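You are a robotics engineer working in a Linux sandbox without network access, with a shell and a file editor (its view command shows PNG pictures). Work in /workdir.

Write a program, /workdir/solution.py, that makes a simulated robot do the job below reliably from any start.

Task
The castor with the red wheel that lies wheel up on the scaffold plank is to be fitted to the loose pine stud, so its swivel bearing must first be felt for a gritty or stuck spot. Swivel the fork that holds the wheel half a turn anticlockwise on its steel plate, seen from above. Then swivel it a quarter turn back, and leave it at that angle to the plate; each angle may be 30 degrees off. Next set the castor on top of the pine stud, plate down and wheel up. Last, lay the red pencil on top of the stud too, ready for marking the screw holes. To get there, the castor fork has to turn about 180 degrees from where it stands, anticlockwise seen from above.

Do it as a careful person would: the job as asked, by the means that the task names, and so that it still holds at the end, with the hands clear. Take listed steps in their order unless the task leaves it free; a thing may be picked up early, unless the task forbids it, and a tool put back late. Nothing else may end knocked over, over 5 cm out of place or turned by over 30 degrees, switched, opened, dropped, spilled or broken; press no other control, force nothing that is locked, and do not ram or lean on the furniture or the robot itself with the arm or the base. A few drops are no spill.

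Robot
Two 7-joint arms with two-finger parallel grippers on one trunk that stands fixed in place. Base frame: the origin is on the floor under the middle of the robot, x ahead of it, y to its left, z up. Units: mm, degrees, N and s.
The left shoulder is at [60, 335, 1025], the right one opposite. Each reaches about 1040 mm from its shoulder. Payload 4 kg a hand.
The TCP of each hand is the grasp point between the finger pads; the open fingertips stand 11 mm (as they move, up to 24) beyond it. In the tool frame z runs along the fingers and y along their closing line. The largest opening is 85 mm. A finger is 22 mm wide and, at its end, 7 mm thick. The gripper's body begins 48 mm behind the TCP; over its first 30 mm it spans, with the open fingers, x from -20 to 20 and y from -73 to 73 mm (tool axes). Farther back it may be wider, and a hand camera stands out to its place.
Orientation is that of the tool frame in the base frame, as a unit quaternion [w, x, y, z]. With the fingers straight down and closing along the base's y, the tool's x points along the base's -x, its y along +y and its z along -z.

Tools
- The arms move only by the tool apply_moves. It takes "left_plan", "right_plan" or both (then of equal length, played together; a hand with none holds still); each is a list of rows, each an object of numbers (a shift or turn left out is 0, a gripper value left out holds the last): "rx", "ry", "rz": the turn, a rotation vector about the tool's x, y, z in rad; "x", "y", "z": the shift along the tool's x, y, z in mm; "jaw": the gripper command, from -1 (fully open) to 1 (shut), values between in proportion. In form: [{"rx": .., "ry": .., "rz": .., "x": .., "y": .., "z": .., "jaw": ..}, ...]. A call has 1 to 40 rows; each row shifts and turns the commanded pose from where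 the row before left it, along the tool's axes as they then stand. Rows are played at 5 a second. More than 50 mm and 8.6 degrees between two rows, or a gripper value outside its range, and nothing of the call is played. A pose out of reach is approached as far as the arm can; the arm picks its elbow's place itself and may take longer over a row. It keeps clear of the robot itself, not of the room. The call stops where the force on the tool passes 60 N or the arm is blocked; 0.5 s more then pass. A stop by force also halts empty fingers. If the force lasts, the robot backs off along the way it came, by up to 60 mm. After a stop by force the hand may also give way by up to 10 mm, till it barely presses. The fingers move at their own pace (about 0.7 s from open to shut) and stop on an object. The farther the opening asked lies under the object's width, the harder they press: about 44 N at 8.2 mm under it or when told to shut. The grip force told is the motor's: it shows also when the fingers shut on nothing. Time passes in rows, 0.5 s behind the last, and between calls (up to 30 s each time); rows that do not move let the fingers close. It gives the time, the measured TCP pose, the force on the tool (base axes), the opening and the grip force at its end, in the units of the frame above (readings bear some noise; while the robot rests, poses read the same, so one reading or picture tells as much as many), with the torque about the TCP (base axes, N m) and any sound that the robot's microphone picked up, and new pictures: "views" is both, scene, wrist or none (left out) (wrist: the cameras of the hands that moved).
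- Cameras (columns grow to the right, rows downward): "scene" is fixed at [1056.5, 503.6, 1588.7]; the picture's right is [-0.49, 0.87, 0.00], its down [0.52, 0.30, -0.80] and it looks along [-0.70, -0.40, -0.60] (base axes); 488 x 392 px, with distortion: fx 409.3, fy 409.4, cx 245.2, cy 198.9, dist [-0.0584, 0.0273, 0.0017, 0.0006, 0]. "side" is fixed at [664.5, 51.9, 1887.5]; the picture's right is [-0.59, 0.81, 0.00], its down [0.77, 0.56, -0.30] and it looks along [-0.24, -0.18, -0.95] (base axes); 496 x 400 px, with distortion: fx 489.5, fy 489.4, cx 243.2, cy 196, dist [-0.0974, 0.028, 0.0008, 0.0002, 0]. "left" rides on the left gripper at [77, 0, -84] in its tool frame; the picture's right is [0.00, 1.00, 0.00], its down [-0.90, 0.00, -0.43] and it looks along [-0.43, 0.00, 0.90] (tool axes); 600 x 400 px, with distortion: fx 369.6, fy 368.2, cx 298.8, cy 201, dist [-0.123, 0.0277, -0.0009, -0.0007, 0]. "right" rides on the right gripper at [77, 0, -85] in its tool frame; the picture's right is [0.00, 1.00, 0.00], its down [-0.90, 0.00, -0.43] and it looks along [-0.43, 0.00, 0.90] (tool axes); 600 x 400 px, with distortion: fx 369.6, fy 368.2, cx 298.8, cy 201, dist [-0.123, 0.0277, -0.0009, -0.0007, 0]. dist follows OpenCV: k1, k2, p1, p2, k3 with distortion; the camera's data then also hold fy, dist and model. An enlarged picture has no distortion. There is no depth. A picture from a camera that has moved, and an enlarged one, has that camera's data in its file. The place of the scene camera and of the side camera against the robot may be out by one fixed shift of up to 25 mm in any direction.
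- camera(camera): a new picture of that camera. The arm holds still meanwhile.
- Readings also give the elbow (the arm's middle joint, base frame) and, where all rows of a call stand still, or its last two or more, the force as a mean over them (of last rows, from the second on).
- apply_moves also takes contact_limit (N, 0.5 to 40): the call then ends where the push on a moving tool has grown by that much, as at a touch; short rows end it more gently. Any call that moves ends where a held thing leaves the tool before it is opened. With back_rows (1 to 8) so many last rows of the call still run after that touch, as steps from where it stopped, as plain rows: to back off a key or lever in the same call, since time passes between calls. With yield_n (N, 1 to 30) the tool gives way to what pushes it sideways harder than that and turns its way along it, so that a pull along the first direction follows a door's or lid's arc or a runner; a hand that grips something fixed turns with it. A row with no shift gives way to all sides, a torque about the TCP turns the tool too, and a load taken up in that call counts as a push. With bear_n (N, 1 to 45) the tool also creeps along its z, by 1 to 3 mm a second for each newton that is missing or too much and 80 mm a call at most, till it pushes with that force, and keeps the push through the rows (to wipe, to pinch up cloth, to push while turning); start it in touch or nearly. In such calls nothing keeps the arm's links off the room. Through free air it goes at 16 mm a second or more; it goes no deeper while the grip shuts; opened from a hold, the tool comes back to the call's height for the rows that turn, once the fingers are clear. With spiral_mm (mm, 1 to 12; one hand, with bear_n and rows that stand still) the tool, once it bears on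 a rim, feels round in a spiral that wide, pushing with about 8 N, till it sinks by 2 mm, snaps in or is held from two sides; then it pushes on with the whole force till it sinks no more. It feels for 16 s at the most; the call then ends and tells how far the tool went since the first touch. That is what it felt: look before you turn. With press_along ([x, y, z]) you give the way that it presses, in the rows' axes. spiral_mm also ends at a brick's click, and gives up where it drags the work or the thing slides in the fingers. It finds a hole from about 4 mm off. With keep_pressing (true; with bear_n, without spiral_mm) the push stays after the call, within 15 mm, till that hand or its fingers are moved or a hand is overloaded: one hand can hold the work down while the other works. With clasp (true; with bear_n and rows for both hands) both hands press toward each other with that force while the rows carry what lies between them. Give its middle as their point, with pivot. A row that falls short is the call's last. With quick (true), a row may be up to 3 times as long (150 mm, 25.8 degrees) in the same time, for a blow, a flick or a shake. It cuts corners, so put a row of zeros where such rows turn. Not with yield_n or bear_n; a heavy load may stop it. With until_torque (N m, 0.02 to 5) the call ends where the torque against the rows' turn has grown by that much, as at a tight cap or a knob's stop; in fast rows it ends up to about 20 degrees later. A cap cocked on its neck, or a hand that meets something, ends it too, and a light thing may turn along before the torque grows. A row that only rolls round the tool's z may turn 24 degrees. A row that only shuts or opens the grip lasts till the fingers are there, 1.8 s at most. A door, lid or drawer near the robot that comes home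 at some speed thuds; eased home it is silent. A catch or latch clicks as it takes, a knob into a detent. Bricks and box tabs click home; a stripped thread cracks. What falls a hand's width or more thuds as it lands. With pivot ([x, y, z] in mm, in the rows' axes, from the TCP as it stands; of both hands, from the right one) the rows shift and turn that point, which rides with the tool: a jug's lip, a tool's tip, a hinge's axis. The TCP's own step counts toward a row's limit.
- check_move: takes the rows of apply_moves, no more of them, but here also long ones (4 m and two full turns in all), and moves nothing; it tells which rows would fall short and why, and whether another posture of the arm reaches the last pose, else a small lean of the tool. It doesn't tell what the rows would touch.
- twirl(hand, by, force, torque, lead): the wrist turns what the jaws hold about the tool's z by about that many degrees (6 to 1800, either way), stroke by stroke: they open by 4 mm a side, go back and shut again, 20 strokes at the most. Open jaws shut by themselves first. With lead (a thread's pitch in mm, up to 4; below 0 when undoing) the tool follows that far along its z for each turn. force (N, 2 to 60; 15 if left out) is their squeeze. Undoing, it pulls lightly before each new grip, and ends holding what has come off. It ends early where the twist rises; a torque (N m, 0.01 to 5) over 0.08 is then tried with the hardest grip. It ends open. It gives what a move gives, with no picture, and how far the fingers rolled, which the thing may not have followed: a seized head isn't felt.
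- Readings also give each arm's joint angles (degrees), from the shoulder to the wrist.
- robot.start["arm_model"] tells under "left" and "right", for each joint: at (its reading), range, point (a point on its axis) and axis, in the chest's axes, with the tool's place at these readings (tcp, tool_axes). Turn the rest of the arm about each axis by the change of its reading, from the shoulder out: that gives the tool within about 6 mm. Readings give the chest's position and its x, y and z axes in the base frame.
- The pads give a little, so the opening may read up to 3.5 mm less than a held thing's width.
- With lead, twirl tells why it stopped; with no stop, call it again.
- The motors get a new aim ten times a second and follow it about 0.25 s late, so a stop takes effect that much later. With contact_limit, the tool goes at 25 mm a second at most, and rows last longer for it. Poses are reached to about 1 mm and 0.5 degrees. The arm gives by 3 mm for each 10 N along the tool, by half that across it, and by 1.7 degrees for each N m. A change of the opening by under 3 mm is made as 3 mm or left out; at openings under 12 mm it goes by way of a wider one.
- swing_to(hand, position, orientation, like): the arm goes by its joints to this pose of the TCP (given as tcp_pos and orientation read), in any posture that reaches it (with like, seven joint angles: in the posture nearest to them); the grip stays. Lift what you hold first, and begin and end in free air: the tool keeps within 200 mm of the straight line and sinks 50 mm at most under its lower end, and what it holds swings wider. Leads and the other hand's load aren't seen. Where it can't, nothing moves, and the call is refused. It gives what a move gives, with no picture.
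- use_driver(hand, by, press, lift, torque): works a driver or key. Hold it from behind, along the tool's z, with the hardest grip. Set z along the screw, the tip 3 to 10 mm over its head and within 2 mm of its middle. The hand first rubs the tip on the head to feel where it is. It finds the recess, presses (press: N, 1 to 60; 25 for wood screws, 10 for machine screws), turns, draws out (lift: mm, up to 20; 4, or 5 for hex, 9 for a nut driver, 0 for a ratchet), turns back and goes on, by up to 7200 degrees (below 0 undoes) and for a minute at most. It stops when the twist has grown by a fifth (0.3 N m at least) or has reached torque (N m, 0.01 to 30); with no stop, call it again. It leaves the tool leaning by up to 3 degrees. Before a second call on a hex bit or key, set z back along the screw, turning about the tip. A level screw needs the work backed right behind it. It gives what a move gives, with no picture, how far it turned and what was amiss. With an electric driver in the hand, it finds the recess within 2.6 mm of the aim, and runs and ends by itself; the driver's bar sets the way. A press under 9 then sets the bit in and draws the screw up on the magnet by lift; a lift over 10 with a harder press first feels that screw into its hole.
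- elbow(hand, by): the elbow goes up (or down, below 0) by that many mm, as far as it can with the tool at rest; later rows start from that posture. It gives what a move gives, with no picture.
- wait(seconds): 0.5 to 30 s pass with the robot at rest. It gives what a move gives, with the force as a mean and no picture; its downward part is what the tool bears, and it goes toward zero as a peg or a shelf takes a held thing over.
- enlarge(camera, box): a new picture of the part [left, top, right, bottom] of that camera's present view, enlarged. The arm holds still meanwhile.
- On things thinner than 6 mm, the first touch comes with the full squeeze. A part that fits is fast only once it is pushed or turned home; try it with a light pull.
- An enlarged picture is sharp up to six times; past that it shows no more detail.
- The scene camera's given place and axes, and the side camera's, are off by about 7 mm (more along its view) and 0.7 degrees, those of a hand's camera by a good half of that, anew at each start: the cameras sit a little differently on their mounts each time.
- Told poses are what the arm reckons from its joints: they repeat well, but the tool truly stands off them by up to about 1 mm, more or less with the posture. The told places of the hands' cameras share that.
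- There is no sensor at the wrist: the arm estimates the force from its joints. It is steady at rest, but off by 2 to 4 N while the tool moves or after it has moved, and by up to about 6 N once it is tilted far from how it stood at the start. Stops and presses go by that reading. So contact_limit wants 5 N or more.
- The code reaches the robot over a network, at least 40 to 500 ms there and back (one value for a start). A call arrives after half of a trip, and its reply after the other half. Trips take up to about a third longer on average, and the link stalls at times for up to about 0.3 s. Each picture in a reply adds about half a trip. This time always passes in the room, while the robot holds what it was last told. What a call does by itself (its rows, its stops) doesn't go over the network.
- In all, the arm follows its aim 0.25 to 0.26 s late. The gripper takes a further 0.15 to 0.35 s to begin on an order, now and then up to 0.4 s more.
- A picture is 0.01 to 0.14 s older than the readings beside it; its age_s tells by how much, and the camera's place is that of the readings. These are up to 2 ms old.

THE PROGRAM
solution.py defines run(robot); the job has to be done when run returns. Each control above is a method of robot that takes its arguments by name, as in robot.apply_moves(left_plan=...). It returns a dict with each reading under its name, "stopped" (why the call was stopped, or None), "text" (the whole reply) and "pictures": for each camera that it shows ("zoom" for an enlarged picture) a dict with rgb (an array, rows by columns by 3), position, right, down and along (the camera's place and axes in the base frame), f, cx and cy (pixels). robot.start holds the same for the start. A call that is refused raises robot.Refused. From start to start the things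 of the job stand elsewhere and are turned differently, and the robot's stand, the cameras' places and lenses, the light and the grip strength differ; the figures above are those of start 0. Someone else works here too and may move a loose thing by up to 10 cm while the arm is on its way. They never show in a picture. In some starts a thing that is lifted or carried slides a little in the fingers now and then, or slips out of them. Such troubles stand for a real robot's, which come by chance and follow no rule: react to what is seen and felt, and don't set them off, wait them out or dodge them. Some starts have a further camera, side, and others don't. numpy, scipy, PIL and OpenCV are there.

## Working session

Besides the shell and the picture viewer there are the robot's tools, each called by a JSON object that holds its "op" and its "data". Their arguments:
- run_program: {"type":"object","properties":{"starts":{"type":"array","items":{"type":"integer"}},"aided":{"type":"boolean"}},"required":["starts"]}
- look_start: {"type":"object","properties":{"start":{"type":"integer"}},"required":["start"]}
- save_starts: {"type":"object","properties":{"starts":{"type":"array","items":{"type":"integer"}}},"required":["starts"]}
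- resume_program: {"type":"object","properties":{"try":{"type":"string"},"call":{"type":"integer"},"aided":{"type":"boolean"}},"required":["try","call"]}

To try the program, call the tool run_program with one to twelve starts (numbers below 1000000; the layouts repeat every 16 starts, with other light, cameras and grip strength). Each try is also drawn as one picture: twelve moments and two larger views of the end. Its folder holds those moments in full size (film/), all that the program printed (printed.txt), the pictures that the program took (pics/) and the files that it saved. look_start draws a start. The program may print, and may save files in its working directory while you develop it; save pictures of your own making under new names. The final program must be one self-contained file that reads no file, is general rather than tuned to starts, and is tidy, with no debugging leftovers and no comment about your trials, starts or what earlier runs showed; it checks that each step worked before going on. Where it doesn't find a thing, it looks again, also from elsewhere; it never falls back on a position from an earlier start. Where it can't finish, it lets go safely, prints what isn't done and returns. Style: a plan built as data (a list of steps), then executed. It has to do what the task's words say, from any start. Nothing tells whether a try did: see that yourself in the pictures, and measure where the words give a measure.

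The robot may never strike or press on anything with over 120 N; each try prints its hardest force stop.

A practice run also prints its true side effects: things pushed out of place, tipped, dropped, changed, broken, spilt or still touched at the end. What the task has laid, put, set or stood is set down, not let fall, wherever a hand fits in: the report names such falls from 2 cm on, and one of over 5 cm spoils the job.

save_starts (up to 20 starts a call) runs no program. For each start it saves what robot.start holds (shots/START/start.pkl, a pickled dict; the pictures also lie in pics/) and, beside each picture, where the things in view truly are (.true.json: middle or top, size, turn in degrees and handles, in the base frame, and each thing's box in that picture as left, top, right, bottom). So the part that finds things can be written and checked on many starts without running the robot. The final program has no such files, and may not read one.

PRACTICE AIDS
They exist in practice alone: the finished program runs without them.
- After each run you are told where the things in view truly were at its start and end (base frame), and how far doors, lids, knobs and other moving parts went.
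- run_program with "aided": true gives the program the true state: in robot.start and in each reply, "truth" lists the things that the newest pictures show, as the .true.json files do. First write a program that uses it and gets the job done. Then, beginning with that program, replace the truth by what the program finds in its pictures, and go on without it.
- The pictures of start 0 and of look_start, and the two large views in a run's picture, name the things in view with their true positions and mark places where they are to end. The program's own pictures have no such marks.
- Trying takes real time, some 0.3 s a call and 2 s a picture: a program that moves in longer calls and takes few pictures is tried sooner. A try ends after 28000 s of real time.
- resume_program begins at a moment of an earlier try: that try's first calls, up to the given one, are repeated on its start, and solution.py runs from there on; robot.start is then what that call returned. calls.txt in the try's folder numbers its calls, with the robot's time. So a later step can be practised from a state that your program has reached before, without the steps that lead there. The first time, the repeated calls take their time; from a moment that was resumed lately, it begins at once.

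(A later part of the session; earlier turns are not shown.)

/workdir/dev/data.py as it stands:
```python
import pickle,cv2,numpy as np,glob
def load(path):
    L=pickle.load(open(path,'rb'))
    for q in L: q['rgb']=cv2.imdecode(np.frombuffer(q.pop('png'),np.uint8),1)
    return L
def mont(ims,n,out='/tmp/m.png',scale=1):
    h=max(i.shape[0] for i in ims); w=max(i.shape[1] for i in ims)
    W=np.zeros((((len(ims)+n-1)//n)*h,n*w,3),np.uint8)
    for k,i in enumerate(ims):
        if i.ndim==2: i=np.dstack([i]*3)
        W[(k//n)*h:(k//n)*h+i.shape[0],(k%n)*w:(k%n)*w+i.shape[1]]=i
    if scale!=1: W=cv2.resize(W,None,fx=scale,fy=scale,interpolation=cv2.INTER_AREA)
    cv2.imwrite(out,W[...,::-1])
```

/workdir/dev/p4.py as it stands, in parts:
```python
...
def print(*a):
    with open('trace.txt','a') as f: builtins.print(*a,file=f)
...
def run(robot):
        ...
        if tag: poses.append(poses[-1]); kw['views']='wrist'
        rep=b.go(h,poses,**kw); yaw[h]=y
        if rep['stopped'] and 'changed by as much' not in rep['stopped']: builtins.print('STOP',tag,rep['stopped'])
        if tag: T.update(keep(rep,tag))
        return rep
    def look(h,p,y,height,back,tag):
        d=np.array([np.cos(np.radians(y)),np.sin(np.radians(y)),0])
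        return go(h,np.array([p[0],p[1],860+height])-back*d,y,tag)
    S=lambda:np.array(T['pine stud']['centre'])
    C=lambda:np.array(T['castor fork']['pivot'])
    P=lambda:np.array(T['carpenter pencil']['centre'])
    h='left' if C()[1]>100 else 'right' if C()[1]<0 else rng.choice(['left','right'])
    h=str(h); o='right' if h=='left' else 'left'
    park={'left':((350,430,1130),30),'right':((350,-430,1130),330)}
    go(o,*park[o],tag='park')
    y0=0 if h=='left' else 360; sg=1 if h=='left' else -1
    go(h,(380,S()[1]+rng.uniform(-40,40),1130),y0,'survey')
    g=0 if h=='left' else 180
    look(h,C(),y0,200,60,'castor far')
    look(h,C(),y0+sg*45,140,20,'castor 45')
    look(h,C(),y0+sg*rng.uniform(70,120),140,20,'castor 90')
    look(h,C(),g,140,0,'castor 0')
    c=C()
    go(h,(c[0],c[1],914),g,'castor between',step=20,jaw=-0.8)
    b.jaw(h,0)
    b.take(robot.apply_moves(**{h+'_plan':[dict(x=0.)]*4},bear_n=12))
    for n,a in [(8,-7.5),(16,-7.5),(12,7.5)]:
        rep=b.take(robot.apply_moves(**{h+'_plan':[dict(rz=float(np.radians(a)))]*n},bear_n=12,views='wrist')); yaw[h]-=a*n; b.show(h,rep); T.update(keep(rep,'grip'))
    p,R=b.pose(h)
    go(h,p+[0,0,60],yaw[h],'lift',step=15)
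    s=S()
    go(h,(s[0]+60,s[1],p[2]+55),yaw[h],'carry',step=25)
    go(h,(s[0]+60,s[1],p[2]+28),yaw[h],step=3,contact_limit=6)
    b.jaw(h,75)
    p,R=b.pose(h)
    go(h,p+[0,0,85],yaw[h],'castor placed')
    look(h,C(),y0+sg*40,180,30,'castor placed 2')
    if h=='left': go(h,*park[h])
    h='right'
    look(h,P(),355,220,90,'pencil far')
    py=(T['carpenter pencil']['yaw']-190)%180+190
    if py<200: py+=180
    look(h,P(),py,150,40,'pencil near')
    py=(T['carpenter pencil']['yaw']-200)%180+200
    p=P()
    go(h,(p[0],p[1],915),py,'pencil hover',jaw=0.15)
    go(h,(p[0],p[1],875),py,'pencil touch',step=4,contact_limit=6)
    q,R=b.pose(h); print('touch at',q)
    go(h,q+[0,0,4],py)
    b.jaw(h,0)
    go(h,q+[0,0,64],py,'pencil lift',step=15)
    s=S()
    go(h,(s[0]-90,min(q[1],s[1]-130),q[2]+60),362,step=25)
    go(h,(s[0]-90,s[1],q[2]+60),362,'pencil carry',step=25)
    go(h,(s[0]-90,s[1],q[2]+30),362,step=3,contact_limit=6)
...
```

```bash
cd /workdir; for s in 21 26; do echo == $s; grep -n -B3 -A3 "left the tool" runs/006_start$s/trace.txt | sed 's/ T \[[^]]*\]//; s/ q \[[^]]*\]//' | cut -c1-150; done; cd dev; python3 -c "
from data import *
import glob
for f in sorted(glob.glob('../runs/00[56]*/log.pkl')):
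    L=pickle.load(open(f,'rb'))
    s=''
    for q in L:
        t=q['truth']
        if q['tag'] in('lift','carry'): s+=' %s %.0f tilt %s |'%(q['tag'],q['tcp_pos'][2]-t['swivel castor']['centre'][2],t['swivel castor']['tilt'])
        if q['tag'] in('pencil lift','pencil carry') and 'carpenter pencil' in t: s+=' %s %s tilt %s w %s|'%(q['tag'][7:],np.round(np.array(q['tcp_pos'])-t['carpenter pencil']['centre']),t['carpenter pencil']['tilt'],q['width'])
    print(f[12:19],s)
"
```

```text
== 21
23-right t 50.8 pos [558.3, -228.7, 887.7] F [1.2, 0.8, -2.3] w 36.5 0.2 stop None
24-right t 52.3 pos [558.3, -228.6, 887.5] F [1.2, 0.9, -2.2] w 14.0 43.7 stop None
25-right t 54.0 pos [557.7, -228.9, 947.6] F [1.6, 0.1, -1.9] w 6.5 1.9 stop None
26:right t 54.7 pos [557.0, -228.4, 947.1] F [1.8, 0.4, -2.0] w 0.0 31.4 stop stopped in row 1 (right hand): the held thing left the tool; the command
27-right t 57.2 pos [440.3, -79.9, 943.8] F [0.7, -1.3, 0.1] w 0.0 31.8 stop None
28-right t 60.0 pos [440.5, -80.0, 922.0] F [0.5, -0.5, 1.5] w 0.0 31.9 stop stopped in row 10 (right hand): the force on the tool changed by as much 
29-right t 61.3 pos [440.4, -80.1, 921.9] F [0.6, 0.1, 0.8] w 34.8 0.0 stop None
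== 26
26-right t 57.4 pos [628.0, -159.8, 947.8] F [1.5, 2.0, -0.6] w 14.1 19.2 stop None
27-right t 59.8 pos [440.1, -161.3, 943.3] F [1.1, -0.6, 0.9] w 14.1 20.5 stop None
28-right t 61.8 pos [439.8, -29.2, 943.2] F [0.4, 0.5, 0.9] w 13.1 0.0 stop None
29:right t 62.4 pos [439.9, -29.3, 943.1] F [0.5, 0.4, 1.6] w 0.0 16.0 stop stopped in row 1 (right hand): the held thing left the tool; the commanded
30-right t 63.8 pos [439.9, -29.4, 943.5] F [0.1, 1.4, 1.9] w 34.7 0.1 stop None
31-right t 65.3 pos [439.8, -29.5, 1053.6] F [-1.4, 1.2, 1.6] w 34.7 0.1 stop None
32-right t 66.8 pos [379.8, -29.8, 1129.6] F [0.4, 1.5, 0.9] w 34.7 0.0 stop None
start0/  lift 50 tilt 0 | carry 50 tilt 0 | lift [-1. -0. 23.] tilt 1 w 13.9| carry [-1. -1. 23.] tilt 1 w 13.9|
start2/  lift 49 tilt 1 | carry 54 tilt 2 | lift [ 1.  0. 24.] tilt 0 w 14.0| carry [ 1.  0. 24.] tilt 0 w 14.0|
start4/  lift 50 tilt 0 | carry 51 tilt 1 | lift [ 0. -0. 22.] tilt 0 w 14.0| carry [ 1. -0. 23.] tilt 0 w 14.0|
start6/  lift 49 tilt 1 | carry 49 tilt 0 | lift [ 0.  0. 23.] tilt 0 w 14.0| carry [ 0. -0. 24.] tilt 0 w 14.0|
start17  lift 50 tilt 1 | carry 50 tilt 1 | lift [ 0. -0. 24.] tilt 0 w 14.0| carry [ 1. -1. 24.] tilt 0 w 14.0|
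start19  lift 49 tilt 1 | carry 49 tilt 0 | lift [ 0.  0. 23.] tilt 0 w 13.9| carry [-0.  0. 24.] tilt 0 w 13.9|
start21  lift 52 tilt 2 | carry 53 tilt 2 | lift [29.  5. 78.] tilt 3 w 6.5| carry [-89. 154.  80.] tilt 0 w 0.0|
start23  lift 49 tilt 1 | carry 49 tilt 1 | lift [-0.  0. 23.] tilt 0 w 14.0| carry [-1.  0. 24.] tilt 0 w 14.0|
start24  lift 50 tilt 1 | carry 50 tilt 0 | lift [ 0.  0. 23.] tilt 0 w 14.0| carry [ 0. -1. 23.] tilt 0 w 14.0|
start26  lift 49 tilt 1 | carry 48 tilt 1 | lift [ 0.  0. 24.] tilt 1 w 14.1| carry [-0. -0. 34.] tilt 0 w 13.1|
start27  lift 50 tilt 0 | carry 50 tilt 0 | lift [-0. -0. 23.] tilt 1 w 14.0| carry [-1.  1. 23.] tilt 0 w 14.0|
start28  lift 48 tilt 1 | carry 48 tilt 0 | lift [-1.  0. 23.] tilt 1 w 14.0| carry [ 1. -0. 23.] tilt 0 w 14.0|
start29  lift 49 tilt 1 | carry 49 tilt 0 | lift [-0.  0. 23.] tilt 1 w 14.0| carry [-0. -0. 23.] tilt 0 w 14.0|
start31  lift 49 tilt 0 | carry 49 tilt 0 | lift [ 1. -1. 24.] tilt 0 w 14.0| carry [ 1. -0. 23.] tilt 0 w 14.0|
```

```bash
cd /workdir/dev; python3 - <<'E'
from data import *
fs=sorted(glob.glob('../runs/00[56]*/log.pkl'))
for f in fs:
    L=pickle.load(open(f,'rb'))
    first={}
    for q in L:
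        for n,lim in(('swivel castor','castor between'),('pine stud',None),('carpenter pencil','pencil touch')):
            t=q['truth'].get(n)
            if t is None or first.get(n) is False: continue
            first.setdefault(n,t['centre'])
            if np.abs(np.subtract(first[n],t['centre'])).max()>4: print(f,q['tag'],n,first[n],t['centre']); first[n]=False
            if q['tag']==lim: first[n]=False
ims=[]
for f,tag in zip([fs[0],fs[2],fs[5],fs[9]],['survey','castor 45','pencil far','final']):
    L=load(f); q=[q for q in L if q['tag']==tag][0]
    x=cv2.GaussianBlur(q['rgb'].astype(np.float32),(0,0),0.8)+4
    r,g,b=x[...,0],x[...,1],x[...,2]
    red=(r-g-abs(g-b))/r
    warm=np.log(r/b)
    ims+=[q['rgb'],np.clip(red*300,0,255).astype(np.uint8),cv2.applyColorMap(np.clip((warm+0.3)*200,0,255).astype(np.uint8),cv2.COLORMAP_TURBO)[...,::-1]]
mont(ims,3,scale=.8)
E
```

```text
../runs/006_start21/log.pkl pencil hover carpenter pencil [558.0, -229.0, 864.0] [528.0, -235.0, 864.0]
```

View /tmp/m.png

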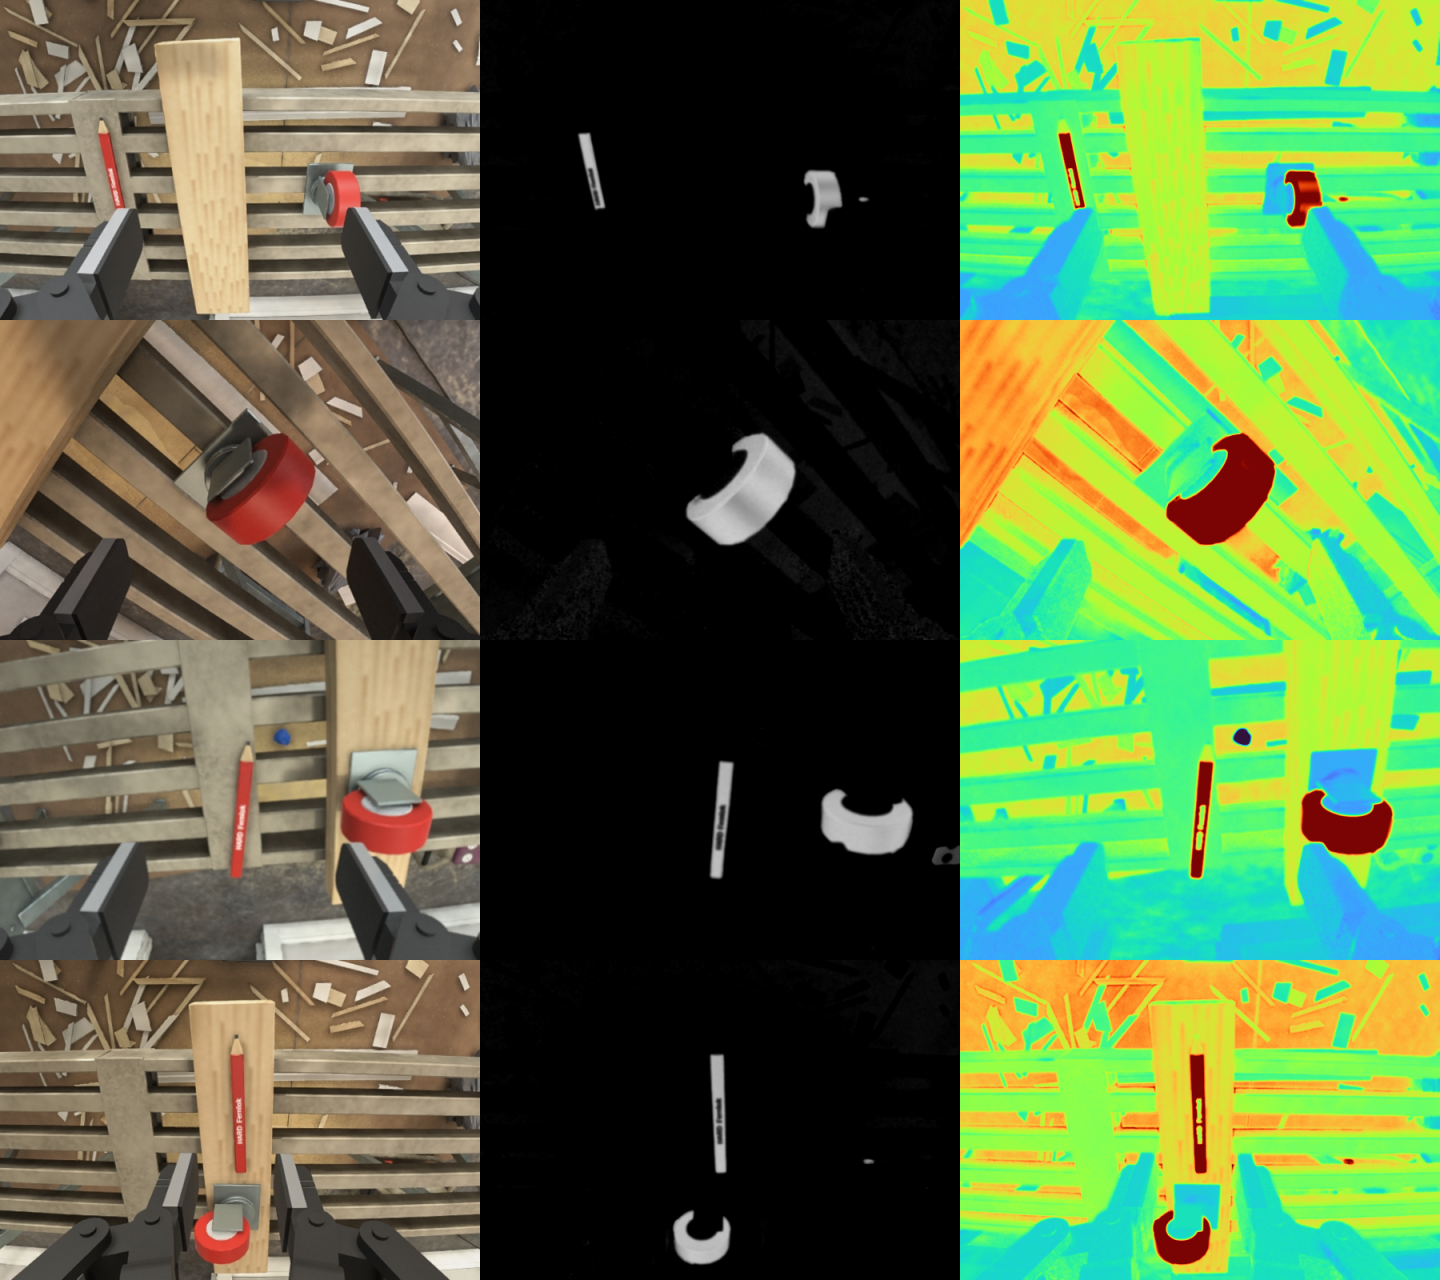

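```bash
cd /workdir/dev; cat > vision.py <<'E'
import itertools
from dataclasses import dataclass, replace

import cv2
import numpy as np
from scipy.optimize import least_squares
from scipy.spatial.transform import Rotation

# Sizes of the things of the job, in mm.
WHEEL_RADIUS, WHEEL_WIDTH, WHEEL_BEVEL = 37.3, 32.0, 1.8
AXLE_HEIGHT, TRAIL = 52.3, 18.0
FORK_WIDTH = 38.0
PLATE = (84.0, 64.0, 3.0)
STUD = (420.0, 89.0, 38.0)
PENCIL_LENGTH = 175.0
PENCIL_BODY = (155.0, 14.0, 7.0)

UP = np.array([0.0, 0.0, 1.0])


# ---------------------------------------------------------------- geometry

def heading(yaw):
    return np.array([np.cos(np.radians(yaw)), np.sin(np.radians(yaw)), 0.0])


def spin(yaw):
    return np.column_stack([heading(yaw), heading(yaw + 90), UP])


def wrap(angle, period=360.0):
    return (angle + period / 2) % period - period / 2


def box(x, y, z):
    """Corners of the box with these (low, high) spans."""
    return np.array(list(itertools.product(x, y, z)), float)


def centred_box(size):
    return box(*[(-s / 2, s / 2) for s in size])


def wheel_rims():
    turn = np.linspace(0, 2 * np.pi, 40, endpoint=False)
    rims = [(WHEEL_RADIUS, WHEEL_WIDTH / 2 - WHEEL_BEVEL), (WHEEL_RADIUS - WHEEL_BEVEL, WHEEL_WIDTH / 2)]
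    return np.array([(r * np.cos(a), side * w, r * np.sin(a))
                     for r, w in rims for side in (-1, 1) for a in turn])


WHEEL_SHAPE = wheel_rims()
PENCIL_SHAPE = centred_box(PENCIL_BODY)


@dataclass(frozen=True)
class Pose:
    """A place and a turn about the vertical."""
    pos: np.ndarray
    yaw: float

    def world(self, points):
        return np.asarray(points, float) @ spin(self.yaw).T + self.pos

    def local(self, points):
        return (np.asarray(points, float) - self.pos) @ spin(self.yaw)

    def raised(self, dz):
        return Pose(self.pos + dz * UP, self.yaw)


def fingertip_reach(opening):
    """How far the fingertips stand beyond the TCP at this opening."""
    return float(np.interp(opening, [0, 15, 36, 55, 70, 85], [24.5, 24.5, 23, 20, 16.5, 11]))


# ---------------------------------------------------------------- pictures

class Shot:
    """A picture with its camera; for a hand's camera, also what the fingers hide."""

    def __init__(self, picture, tool=None):
        self.rgb = cv2.GaussianBlur(picture["rgb"].astype(np.float32), (0, 0), 0.7) + 4.0
        self.origin = np.array(picture["position"], float)
        self.axes = np.array([picture[k] for k in ("right", "down", "along")], float)
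        self.f = float(picture["f"])
        self.matrix = np.array([[self.f, 0, picture["cx"]],
                                [0, picture.get("fy", self.f), picture["cy"]], [0, 0, 1]], float)
        self.dist = np.array(picture.get("dist", np.zeros(5)), float)
        self.clear = np.ones(self.rgb.shape[:2], bool)
        if tool is not None:
            self.clear &= ~self.cover(self.finger_hulls(*tool))
        self.clear[:2] = self.clear[-2:] = self.clear[:, :2] = self.clear[:, -2:] = False
        red, green, blue = np.moveaxis(self.rgb, 2, 0)
        self.redness = (red - green - np.abs(green - blue)) / (red + 12)

    @staticmethod
    def finger_hulls(tcp, axes, opening):
        inner, tip = opening / 2 - 4, fingertip_reach(opening) + 3
        pad = np.vstack([box((-14, 14), (inner, inner + 16), (tip,)),
                         box((-17, 17), (inner, inner + 28), (tip - 48,))])
        link = np.vstack([box((-22, 22), (inner, inner + 30), (tip - 46,)), box((-22, 22), (8, 75), (-55,))])
        return [(part * [1, side, 1]) @ axes.T + tcp for part in (pad, link) for side in (-1, 1)]

    def flat(self, points):
        """Undistorted picture coordinates, in pixels from the optical axis."""
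        local = (np.asarray(points, float) - self.origin) @ self.axes.T
        return self.f * local[..., :2] / np.maximum(local[..., 2:], 5.0)

    def distort(self, flat):
        x, y = np.moveaxis(flat / self.f, -1, 0)
        k1, k2, p1, p2, k3 = self.dist
        r2 = np.minimum(x * x + y * y, 2.0)
        gain = 1 + r2 * (k1 + r2 * (k2 + r2 * k3))
        u = x * gain + 2 * p1 * x * y + p2 * (r2 + 2 * x * x)
        v = y * gain + 2 * p2 * x * y + p1 * (r2 + 2 * y * y)
        return np.stack([u, v], -1) * self.matrix[[0, 1], [0, 1]] + self.matrix[:2, 2]

    def pixels(self, points):
        return self.distort(self.flat(points))

    def undistort(self, pixels):
        pixels = np.asarray(pixels, np.float64).reshape(-1, 1, 2)
        return self.f * cv2.undistortPoints(pixels, self.matrix, self.dist)[:, 0]

    def ray(self, flat):
        """The line of sight, scaled to unit depth."""
        return np.append(flat / self.f, 1.0) @ self.axes

    def cover(self, bodies):
        """The pixels that these convex bodies cover."""
        mask = np.zeros(self.rgb.shape[:2], np.uint8)
        for body in bodies:
            ring = hull(np.clip(self.flat(body), -4 * self.f, 4 * self.f))
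            share = np.linspace(0, 1, 8, endpoint=False)[None, :, None]
            ring = (ring[:, None] * (1 - share) + np.roll(ring, -1, 0)[:, None] * share).reshape(-1, 2)
            cv2.fillPoly(mask, [np.round(self.distort(ring)).astype(np.int32)], 1)
        return mask > 0

    def sample(self, image, points):
        """The values of an image at these points of the room (an array of rows by columns by 3)."""
        pixels = self.pixels(points).astype(np.float32)
        return cv2.remap(image.astype(np.float32), pixels, None, cv2.INTER_LINEAR)

    def red_blobs(self):
        mask = (self.redness > 0.3).astype(np.uint8)
        mask = cv2.morphologyEx(mask, cv2.MORPH_CLOSE, np.ones((3, 3), np.uint8))
        rims, _ = cv2.findContours(mask, cv2.RETR_EXTERNAL, cv2.CHAIN_APPROX_NONE)
        blobs = []
        for rim in rims:
            area = cv2.drawContours(np.zeros_like(mask), [rim], -1, 1, -1) > 0
            if area.sum() >= 60 and np.percentile(self.redness[area], 80) > 0.42:
                blobs.append(Blob(self, rim[:, 0], area))
        return blobs


def hull(points):
    return points[cv2.convexHull(points.astype(np.float32), returnPoints=False)[:, 0]]


def outside(ring, points):
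    """How far points lie outside a convex, anticlockwise ring (below 0: inside)."""
    edges = np.roll(ring, -1, 0) - ring
    normals = edges[:, ::-1] * [1, -1] / (np.linalg.norm(edges, axis=1, keepdims=True) + 1e-9)
    return (points @ normals.T - (ring * normals).sum(1)).max(1)


class Blob:
    """A red patch; its rim holds only the points that can lie on a convex body's outline."""

    def __init__(self, shot, rim, area):
        self.shot, self.area = shot, area
        flat = shot.undistort(rim)
        self.ring = hull(flat)
        free = shot.clear[rim[:, 1], rim[:, 0]]
        self.whole = free.mean() > 0.97
        flat = flat[free & (outside(self.ring, flat) > -1.8)]
        self.rim = flat[::max(1, len(flat) // 150)]


@dataclass(frozen=True)
class Sighting:
    pose: Pose
    misfit: float
    overlap: float
    blob: Blob


def fit_outline(blob, shape, guesses, height=None):
    """Fits a convex shape to a blob, from the best guesses; height is (expected z, its spread)."""
    shot = blob.shot

    def gaps(p):
        return outside(hull(shot.flat(Pose(p[:3], p[3]).world(shape))), blob.rim) + 0.3

    def residuals(p, first):
        pull = [0.0] if height is None else [3 * (p[2] - height[0]) / height[1]]
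        return np.concatenate([gaps(p), pull, 0.01 * (p - first)])

    def judge(p):
        pose = Pose(p[:3], wrap(p[3], 180))
        model, seen = shot.cover([pose.world(shape)]) & shot.clear, blob.area & shot.clear
        overlap = (model & seen).sum() / max(1, (model | seen).sum())
        return Sighting(pose, float(np.abs(gaps(p)).mean()), float(overlap), blob)

    starts = sorted((np.append(g.pos, g.yaw) for g in guesses), key=lambda p: np.abs(gaps(p)).mean())
    fits = [least_squares(residuals, p, args=(p,), loss="soft_l1", max_nfev=40, diff_step=1e-5).x
            for p in starts[:3]]
    return min(map(judge, fits), key=lambda s: s.misfit - s.overlap)


def see_wheels(shot, height=None, guess=None):
    """Upright wheels in a picture, the best first; the pose is the wheel's middle and its plane."""
    found = []
    for blob in shot.red_blobs():
        (middle, sides, _) = cv2.minAreaRect(blob.ring.astype(np.float32))
        if len(blob.rim) < 25 or (blob.whole and max(sides) > 3.2 * min(sides)):
            continue
        depth = 2.06 * WHEEL_RADIUS * shot.f / max(sides)
        centre = shot.origin + depth * shot.ray(np.array(middle))
        guesses = [Pose(centre, yaw) for yaw in range(0, 180, 15)] + ([guess] if guess else [])
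        sighting = fit_outline(blob, WHEEL_SHAPE, guesses, height)
        if sighting.misfit < 1.6 and sighting.overlap > 0.4:
            found.append(sighting)
    return sorted(found, key=lambda s: -s.blob.area.sum())


def see_pencils(shot, level, spread, guess=None):
    """Pencils that lie flat near this level, the best first; the pose is that of the red body."""
    found = []
    z = level + PENCIL_BODY[2] / 2
    for blob in shot.red_blobs():
        rays = np.array([shot.ray(p) for p in blob.ring])
        if len(blob.rim) < 25 or rays[:, 2].max() > -0.15:
            continue
        ground = shot.origin + rays * (z - shot.origin[2]) / rays[:, 2:]
        middle, sides, yaw = cv2.minAreaRect(ground[:, :2].astype(np.float32))
        if max(sides) < 2.5 * min(sides) or min(sides) > 2.5 * PENCIL_BODY[1]:
            continue
        yaw += 90 * (sides[1] > sides[0])
        hidden = max(0.0, PENCIL_BODY[0] - max(sides)) / 2
        guesses = [Pose(np.append(middle, z) + k * hidden * heading(yaw), yaw) for k in (-1, 1)]
        sighting = fit_outline(blob, PENCIL_SHAPE, guesses + ([guess] if guess else []), (z, spread))
        if sighting.misfit < 1.6 and sighting.overlap > 0.55:
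            found.append(sighting)
    return sorted(found, key=lambda s: -s.blob.area.sum())
E
cat > ev.py <<'E'
from data import *
from vision import *
import vision,sys,time
def shot_of(q):
    tool=None
    if q['cam'] in('left','right'):
        o=q['orientation']
        tool=(np.array(q['tcp_pos']),Rotation.from_quat(o[1:]+o[:1]).as_matrix(),q['width'])
    return Shot(q,tool)
FS=sorted(glob.glob('../runs/00[56]*/log.pkl'))
def stats(name,rows,cols):
    for k,v in rows.items():
        v=np.array(v,float); ok=~np.isnan(v[:,0]); w=v[ok]
        if len(w): print('%-24s n=%d/%d'%(k,ok.sum(),len(v)),' '.join('%s %.1f±%.1f(%.1f)'%(c,w[:,i].mean(),w[:,i].std(),np.abs(w[:,i]).max()) for i,c in enumerate(cols)))
        else: print(k,'none of',len(v))
E
cat > ev_wheel.py <<'E'
from ev import *
rows={}; t0=time.time(); n=0
for f in FS:
    for q in load(f):
        T=q['truth']
        if 'castor wheel' not in T or q['tag'] in('park','pencil hover','pencil touch','pencil lift'): continue
        s=shot_of(q); W=see_wheels(s); n+=1
        c=np.array(T['castor wheel']['centre']); yaw=T['swivel castor']['yaw']+T['castor fork']['now']
        good=[w for w in W if np.linalg.norm(w.pose.pos-c)<150]
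        for w in W:
            if w not in good and 600<w.pose.pos[2]<1200: print('false',f[12:19],q['tag'],q['cam'],w.pose.pos.round(),round(w.misfit,2),round(w.overlap,2))
        key=q['tag']+(' '+q['cam'] if q['tag']=='start' or q['cam']=='scene' else '')
        if good:
            w=good[0]; rows.setdefault(key,[]).append([*(w.pose.pos-c),wrap(w.pose.yaw-yaw,180),w.misfit,w.overlap])
        else: rows.setdefault(key,[]).append([np.nan]*6)
stats('wheel',rows,['x','y','z','yaw','mis','ov']); print((time.time()-t0)/n)
E
python3 ev_wheel.py 2>&1 | sed 's/if w not in good//' | tail -40
```

```text
false start0/ start side [480. -34. 726.] 0.77 0.83
Traceback (most recent call last):
  File "/workdir/dev/ev_wheel.py", line 11, in <module>
     and 600<w.pose.pos[2]<1200: print('false',f[12:19],q['tag'],q['cam'],w.pose.pos.round(),round(w.misfit,2),round(w.overlap,2))
       ^^^^^^^^^^^^^
  File "<string>", line 14, in __eq__
  File "<string>", line 12, in __eq__
ValueError: The truth value of an array with more than one element is ambiguous. Use a.any() or a.all()
```

```bash
cd /workdir/dev; sed -i 's/if w not in good and/if not any(w is g for g in good) and/' ev_wheel.py; python3 ev_wheel.py 2>&1 | tail -40
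```

```text
false start6/ pencil placed right [749. -72. 833.] 0.88 0.47
false start17 castor far left [ 435.   61. 1130.] 1.31 0.48
false start17 pencil placed right [962.   3. 663.] 0.78 0.47
false start19 start side [542. 107. 766.] 1.0 0.79
false start19 castor far right [ 459.  -50. 1069.] 0.61 0.58
false start19 pencil placed right [776. -65. 814.] 0.9 0.46
false start21 pencil far right [751.  33. 780.] 0.28 0.44
false start21 pencil placed right [900. -51. 710.] 0.89 0.5
false start23 start scene [405. 191. 833.] 0.45 0.59
false start23 start side [482. 150. 770.] 0.49 0.66
false start24 start scene [440. 258. 817.] 0.27 0.6
false start24 pencil near right [863. 104. 718.] 1.21 0.9
false start29 start side [451. 128. 737.] 0.7 0.75
false start29 castor far right [ 535. -180.  940.] 1.1 0.79
false start29 pencil placed right [756. -77. 829.] 0.92 0.48
false start31 start left [ 642. -421.  645.] 1.43 0.83
false start31 pencil far right [811. -54. 786.] 0.33 0.95
false start31 pencil placed right [836. -59. 762.] 0.91 0.47
start scene              n=11/14 x -35.7±20.6(68.1) y 42.4±48.7(89.4) z -46.4±19.9(75.9) yaw -1.2±2.2(5.1) mis 0.4±0.1(0.6) ov 0.6±0.0(0.7)
start right              n=6/14 x 14.8±3.9(20.3) y 26.3±3.4(30.0) z -27.1±7.7(37.6) yaw 3.6±1.4(4.8) mis 0.6±0.1(0.7) ov 0.6±0.1(0.7)
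start left               n=13/14 x 12.9±4.7(21.1) y -9.7±4.8(18.2) z -24.5±3.8(32.0) yaw -2.7±1.4(5.5) mis 1.0±0.2(1.2) ov 0.8±0.0(0.9)
start side               n=9/14 x 8.7±15.6(39.6) y 2.7±22.0(38.0) z -102.9±16.3(125.0) yaw 0.3±1.9(3.5) mis 0.8±0.2(1.0) ov 0.8±0.1(0.9)
survey                   n=14/14 x 25.7±4.0(31.9) y 24.9±5.4(33.2) z -43.8±7.7(51.8) yaw 4.5±1.2(6.6) mis 0.8±0.2(1.3) ov 0.8±0.1(0.8)
castor far               n=14/14 x 13.8±3.9(23.6) y -0.9±3.1(6.2) z -29.2±4.3(36.1) yaw 0.1±0.3(0.7) mis 1.4±0.1(1.5) ov 0.9±0.0(0.9)
castor 45                n=14/14 x 3.8±3.4(11.3) y 0.6±6.4(11.7) z -16.5±4.3(22.9) yaw 0.5±0.9(1.8) mis 1.2±0.1(1.4) ov 0.8±0.0(0.8)
castor 90                n=14/14 x -3.3±3.6(8.6) y 0.7±7.2(13.0) z -15.1±4.1(22.2) yaw -0.5±2.2(3.3) mis 0.9±0.1(1.0) ov 0.7±0.0(0.7)
castor 0                 n=2/14 x -10.3±0.9(11.2) y -0.6±0.6(1.2) z -25.9±5.8(31.8) yaw 0.5±0.2(0.7) mis 1.1±0.1(1.3) ov 0.9±0.0(0.9)
castor between           n=3/14 x -13.8±1.3(14.9) y 0.9±3.2(5.4) z -19.4±3.0(23.5) yaw 0.0±0.2(0.3) mis 1.2±0.1(1.4) ov 1.0±0.0(1.0)
grip                     n=36/42 x -0.5±7.7(18.4) y -3.4±7.9(17.2) z -17.5±5.9(27.1) yaw 0.2±1.0(2.4) mis 0.7±0.4(1.6) ov 1.0±0.0(1.0)
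lift                     n=14/14 x -0.7±2.7(5.6) y -2.4±9.7(17.1) z -16.4±6.1(25.0) yaw 0.2±0.8(1.6) mis 0.8±0.4(1.6) ov 1.0±0.0(1.0)
carry                    n=13/14 x -0.6±2.7(6.3) y -4.3±10.1(17.6) z -17.4±5.6(24.7) yaw 0.2±0.8(1.6) mis 0.7±0.4(1.5) ov 1.0±0.0(1.0)
castor placed            n=1/14 x -2.7±0.0(2.7) y -4.4±0.0(4.4) z -12.6±0.0(12.6) yaw -0.0±0.0(0.0) mis 1.5±0.0(1.5) ov 0.9±0.0(0.9)
castor placed 2          n=14/14 x 5.7±3.4(13.9) y -0.9±5.8(11.1) z -14.9±4.3(21.0) yaw 0.7±1.2(2.7) mis 1.0±0.3(1.4) ov 0.8±0.0(0.8)
pencil far               n=9/14 x 19.0±11.4(44.7) y 8.5±4.0(14.7) z -23.5±5.7(32.0) yaw 7.4±21.8(68.9) mis 0.8±0.3(1.1) ov 0.8±0.2(1.0)
pencil near              n=6/14 x -1.6±32.6(73.3) y 5.4±11.0(17.6) z -21.3±30.8(72.2) yaw -26.8±33.7(81.0) mis 1.1±0.3(1.5) ov 0.7±0.1(1.0)
pencil carry none of 14
pencil placed            n=2/14 x 10.1±14.3(24.4) y -6.8±2.7(9.5) z -14.9±12.1(26.9) yaw 22.6±24.6(47.2) mis 0.5±0.2(0.6) ov 0.5±0.0(0.5)
final                    n=14/14 x 27.0±3.6(34.9) y -3.0±3.5(8.7) z -25.7±6.7(37.2) yaw -0.0±1.2(2.3) mis 0.5±0.1(0.6) ov 0.6±0.0(0.6)
final scene              n=10/14 x -30.7±26.0(81.5) y 37.4±54.7(92.2) z -56.4±16.0(81.2) yaw 3.7±2.8(6.7) mis 0.6±0.1(0.9) ov 0.7±0.1(0.9)
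0.043424619650988844
```

```bash
cd /workdir/dev; cat > cal.py <<'E'
from ev import *
obs=[];pobs=[]
for i,f in enumerate(FS):
    for q in load(f):
        T=q['truth']
        if q['tag'] in('castor 45','castor 90','castor 0','castor far','castor placed 2','castor placed'):
            s=shot_of(q); c=np.array(T['castor wheel']['centre']); yaw=T['swivel castor']['yaw']+T['castor fork']['now']
            B=[b for b in s.red_blobs() if outside(b.ring,s.flat(c[None]))[0]<0]
            if B: obs.append((i,B[0],c,yaw)); s.rgb=s.redness=s.clear=None; B[0].area=None
        if q['tag'] in('pencil far','pencil near','final') and q['cam']=='right':
            t=T['carpenter pencil']; s=shot_of(q); c=np.array(t['centre'])-[0,0,.4*(t['centre'][2]<880)-.4*(t['centre'][2]>880)]
            B=[b for b in s.red_blobs() if outside(b.ring,s.flat(c[None]))[0]<5]
            if B: pobs.append((i,B[0],c,t['yaw'])); s.rgb=s.redness=s.clear=None; B[0].area=None
def res(p):
    vision.WHEEL_RADIUS,vision.WHEEL_WIDTH,vision.WHEEL_BEVEL=p[:3]; sh=wheel_rims(); out=[]
    for i,b,c,yaw in obs:
        o=p[3+3*i:6+3*i]@b.shot.axes
        out.append(outside(hull(b.shot.flat(Pose(c+o,yaw).world(sh))),b.rim[::2])+.3)
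    return np.concatenate(out+[p[3:]*.5])
r=least_squares(res,np.r_[33,28,1.5,np.zeros(3*len(FS))],loss='soft_l1',max_nfev=15,x_scale=1,jac='2-point',diff_step=None)
print(r.x[:3],np.abs(r.fun).mean()); o=r.x[3:].reshape(-1,3); print(o.mean(0),o.std(0),np.abs(o).max(0))
def res(p):
    sh=box((p[0],p[1]),(-p[2]/2,p[2]/2),(-3.5,3.5)); out=[]
    for i,b,c,yaw in pobs:
        o=p[3+3*i:6+3*i]@b.shot.axes
        out.append(outside(hull(b.shot.flat(Pose(c+o,yaw).world(sh))),b.rim)+.3)
    return np.concatenate(out+[p[3:]*.5])
r=least_squares(res,np.r_[-87,67,14,np.zeros(3*len(FS))],loss='soft_l1',max_nfev=25)
print(r.x[:3],np.abs(r.fun).mean()); o=r.x[3:].reshape(-1,3); print(o.mean(0),o.std(0))
E
time python3 cal.py
```

```text
[34.7339152  26.60948721  1.55653797] 1.7562651248504075
[-0.21619789 -1.15390975 -1.56037145] [2.36542534 2.26379723 4.51314481] [4.48801776 5.07764356 7.6658033 ]
[-86.11895445  65.05239277  13.6959224 ] 0.7947462077561979
[-0.91274277 -0.0315383  -2.41026886] [3.3367796  3.93231486 7.50992157]
real	0m8.205s
user	0m11.266s
sys	0m0.227s
```

```bash
cd /workdir/dev; cat > cal2.py <<'E'
from ev import *
obs=[]
for i,f in enumerate(FS):
    for q in load(f):
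        T=q['truth']
        if q['tag'] in('castor 45','castor 90','castor 0','castor far','castor placed 2'):
            s=shot_of(q); c=np.array(T['castor wheel']['centre']); yaw=T['swivel castor']['yaw']+T['castor fork']['now']
            B=[b for b in s.red_blobs() if outside(b.ring,s.flat(c[None]))[0]<0]
            if B: obs.append((q['tag'],B[0],c,yaw)); s.redness=None; s.rgb=s.rgb[...,0].astype(np.uint8)
for R,Wd,bv in[(35,26,1.5),(35,27,1.5),(35,28,1.5),(35,27,2.5),(35,28,2.5),(34.5,27,1.5),(35.5,27,1.5)]:
    vision.WHEEL_RADIUS,vision.WHEEL_WIDTH,vision.WHEEL_BEVEL=R,Wd,bv; sh=wheel_rims(); E=[]
    for tag,b,c,yaw in obs:
        s=fit_outline(b,sh,[Pose(c,yaw)]); E.append([*(b.shot.axes@(s.pose.pos-c)),s.pose.pos[2]-c[2],s.misfit])
    E=np.array(E); print(R,Wd,bv,E.mean(0).round(2),E.std(0).round(2),[E[[o[0]==t for o in obs],3].mean().round(1) for t in('castor 45','castor 90','castor 0','castor far')])
E
time python3 cal2.py
```

```text
35 26 1.5 [-0.31 -1.06 -0.89  0.36  0.58] [2.54 2.38 4.67 3.87 0.17] [np.float64(-0.3), np.float64(0.0), np.float64(0.7), np.float64(0.8)]
35 27 1.5 [-0.32 -1.08  0.9  -1.27  0.48] [2.58 2.4  4.72 3.92 0.12] [np.float64(-1.5), np.float64(-1.0), np.float64(-1.5), np.float64(-1.8)]
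35 28 1.5 [-0.33 -1.11  2.74 -2.95  0.66] [2.61 2.43 4.95 4.15 0.18] [np.float64(-2.8), np.float64(-2.0), np.float64(-3.6), np.float64(-4.7)]
35 27 2.5 [-0.3  -1.06 -0.65  0.14  0.54] [2.55 2.38 4.76 3.97 0.13] [np.float64(0.3), np.float64(0.7), np.float64(-0.6), np.float64(-1.0)]
35 28 2.5 [-0.31 -1.09  1.16 -1.51  0.56] [2.59 2.41 5.03 4.23 0.17] [np.float64(-1.0), np.float64(-0.3), np.float64(-2.6), np.float64(-3.7)]
34.5 27 1.5 [-0.29 -1.19 -1.42  0.78  0.52] [2.54 2.38 4.7  3.91 0.14] [np.float64(0.5), np.float64(1.1), np.float64(0.2), np.float64(0.5)]
35.5 27 1.5 [-0.34 -0.98  3.23 -3.33  0.48] [2.63 2.43 4.77 3.96 0.12] [np.float64(-3.6), np.float64(-3.1), np.float64(-3.2), np.float64(-4.1)]
real	0m6.107s
user	0m6.177s
sys	0m0.136s
```

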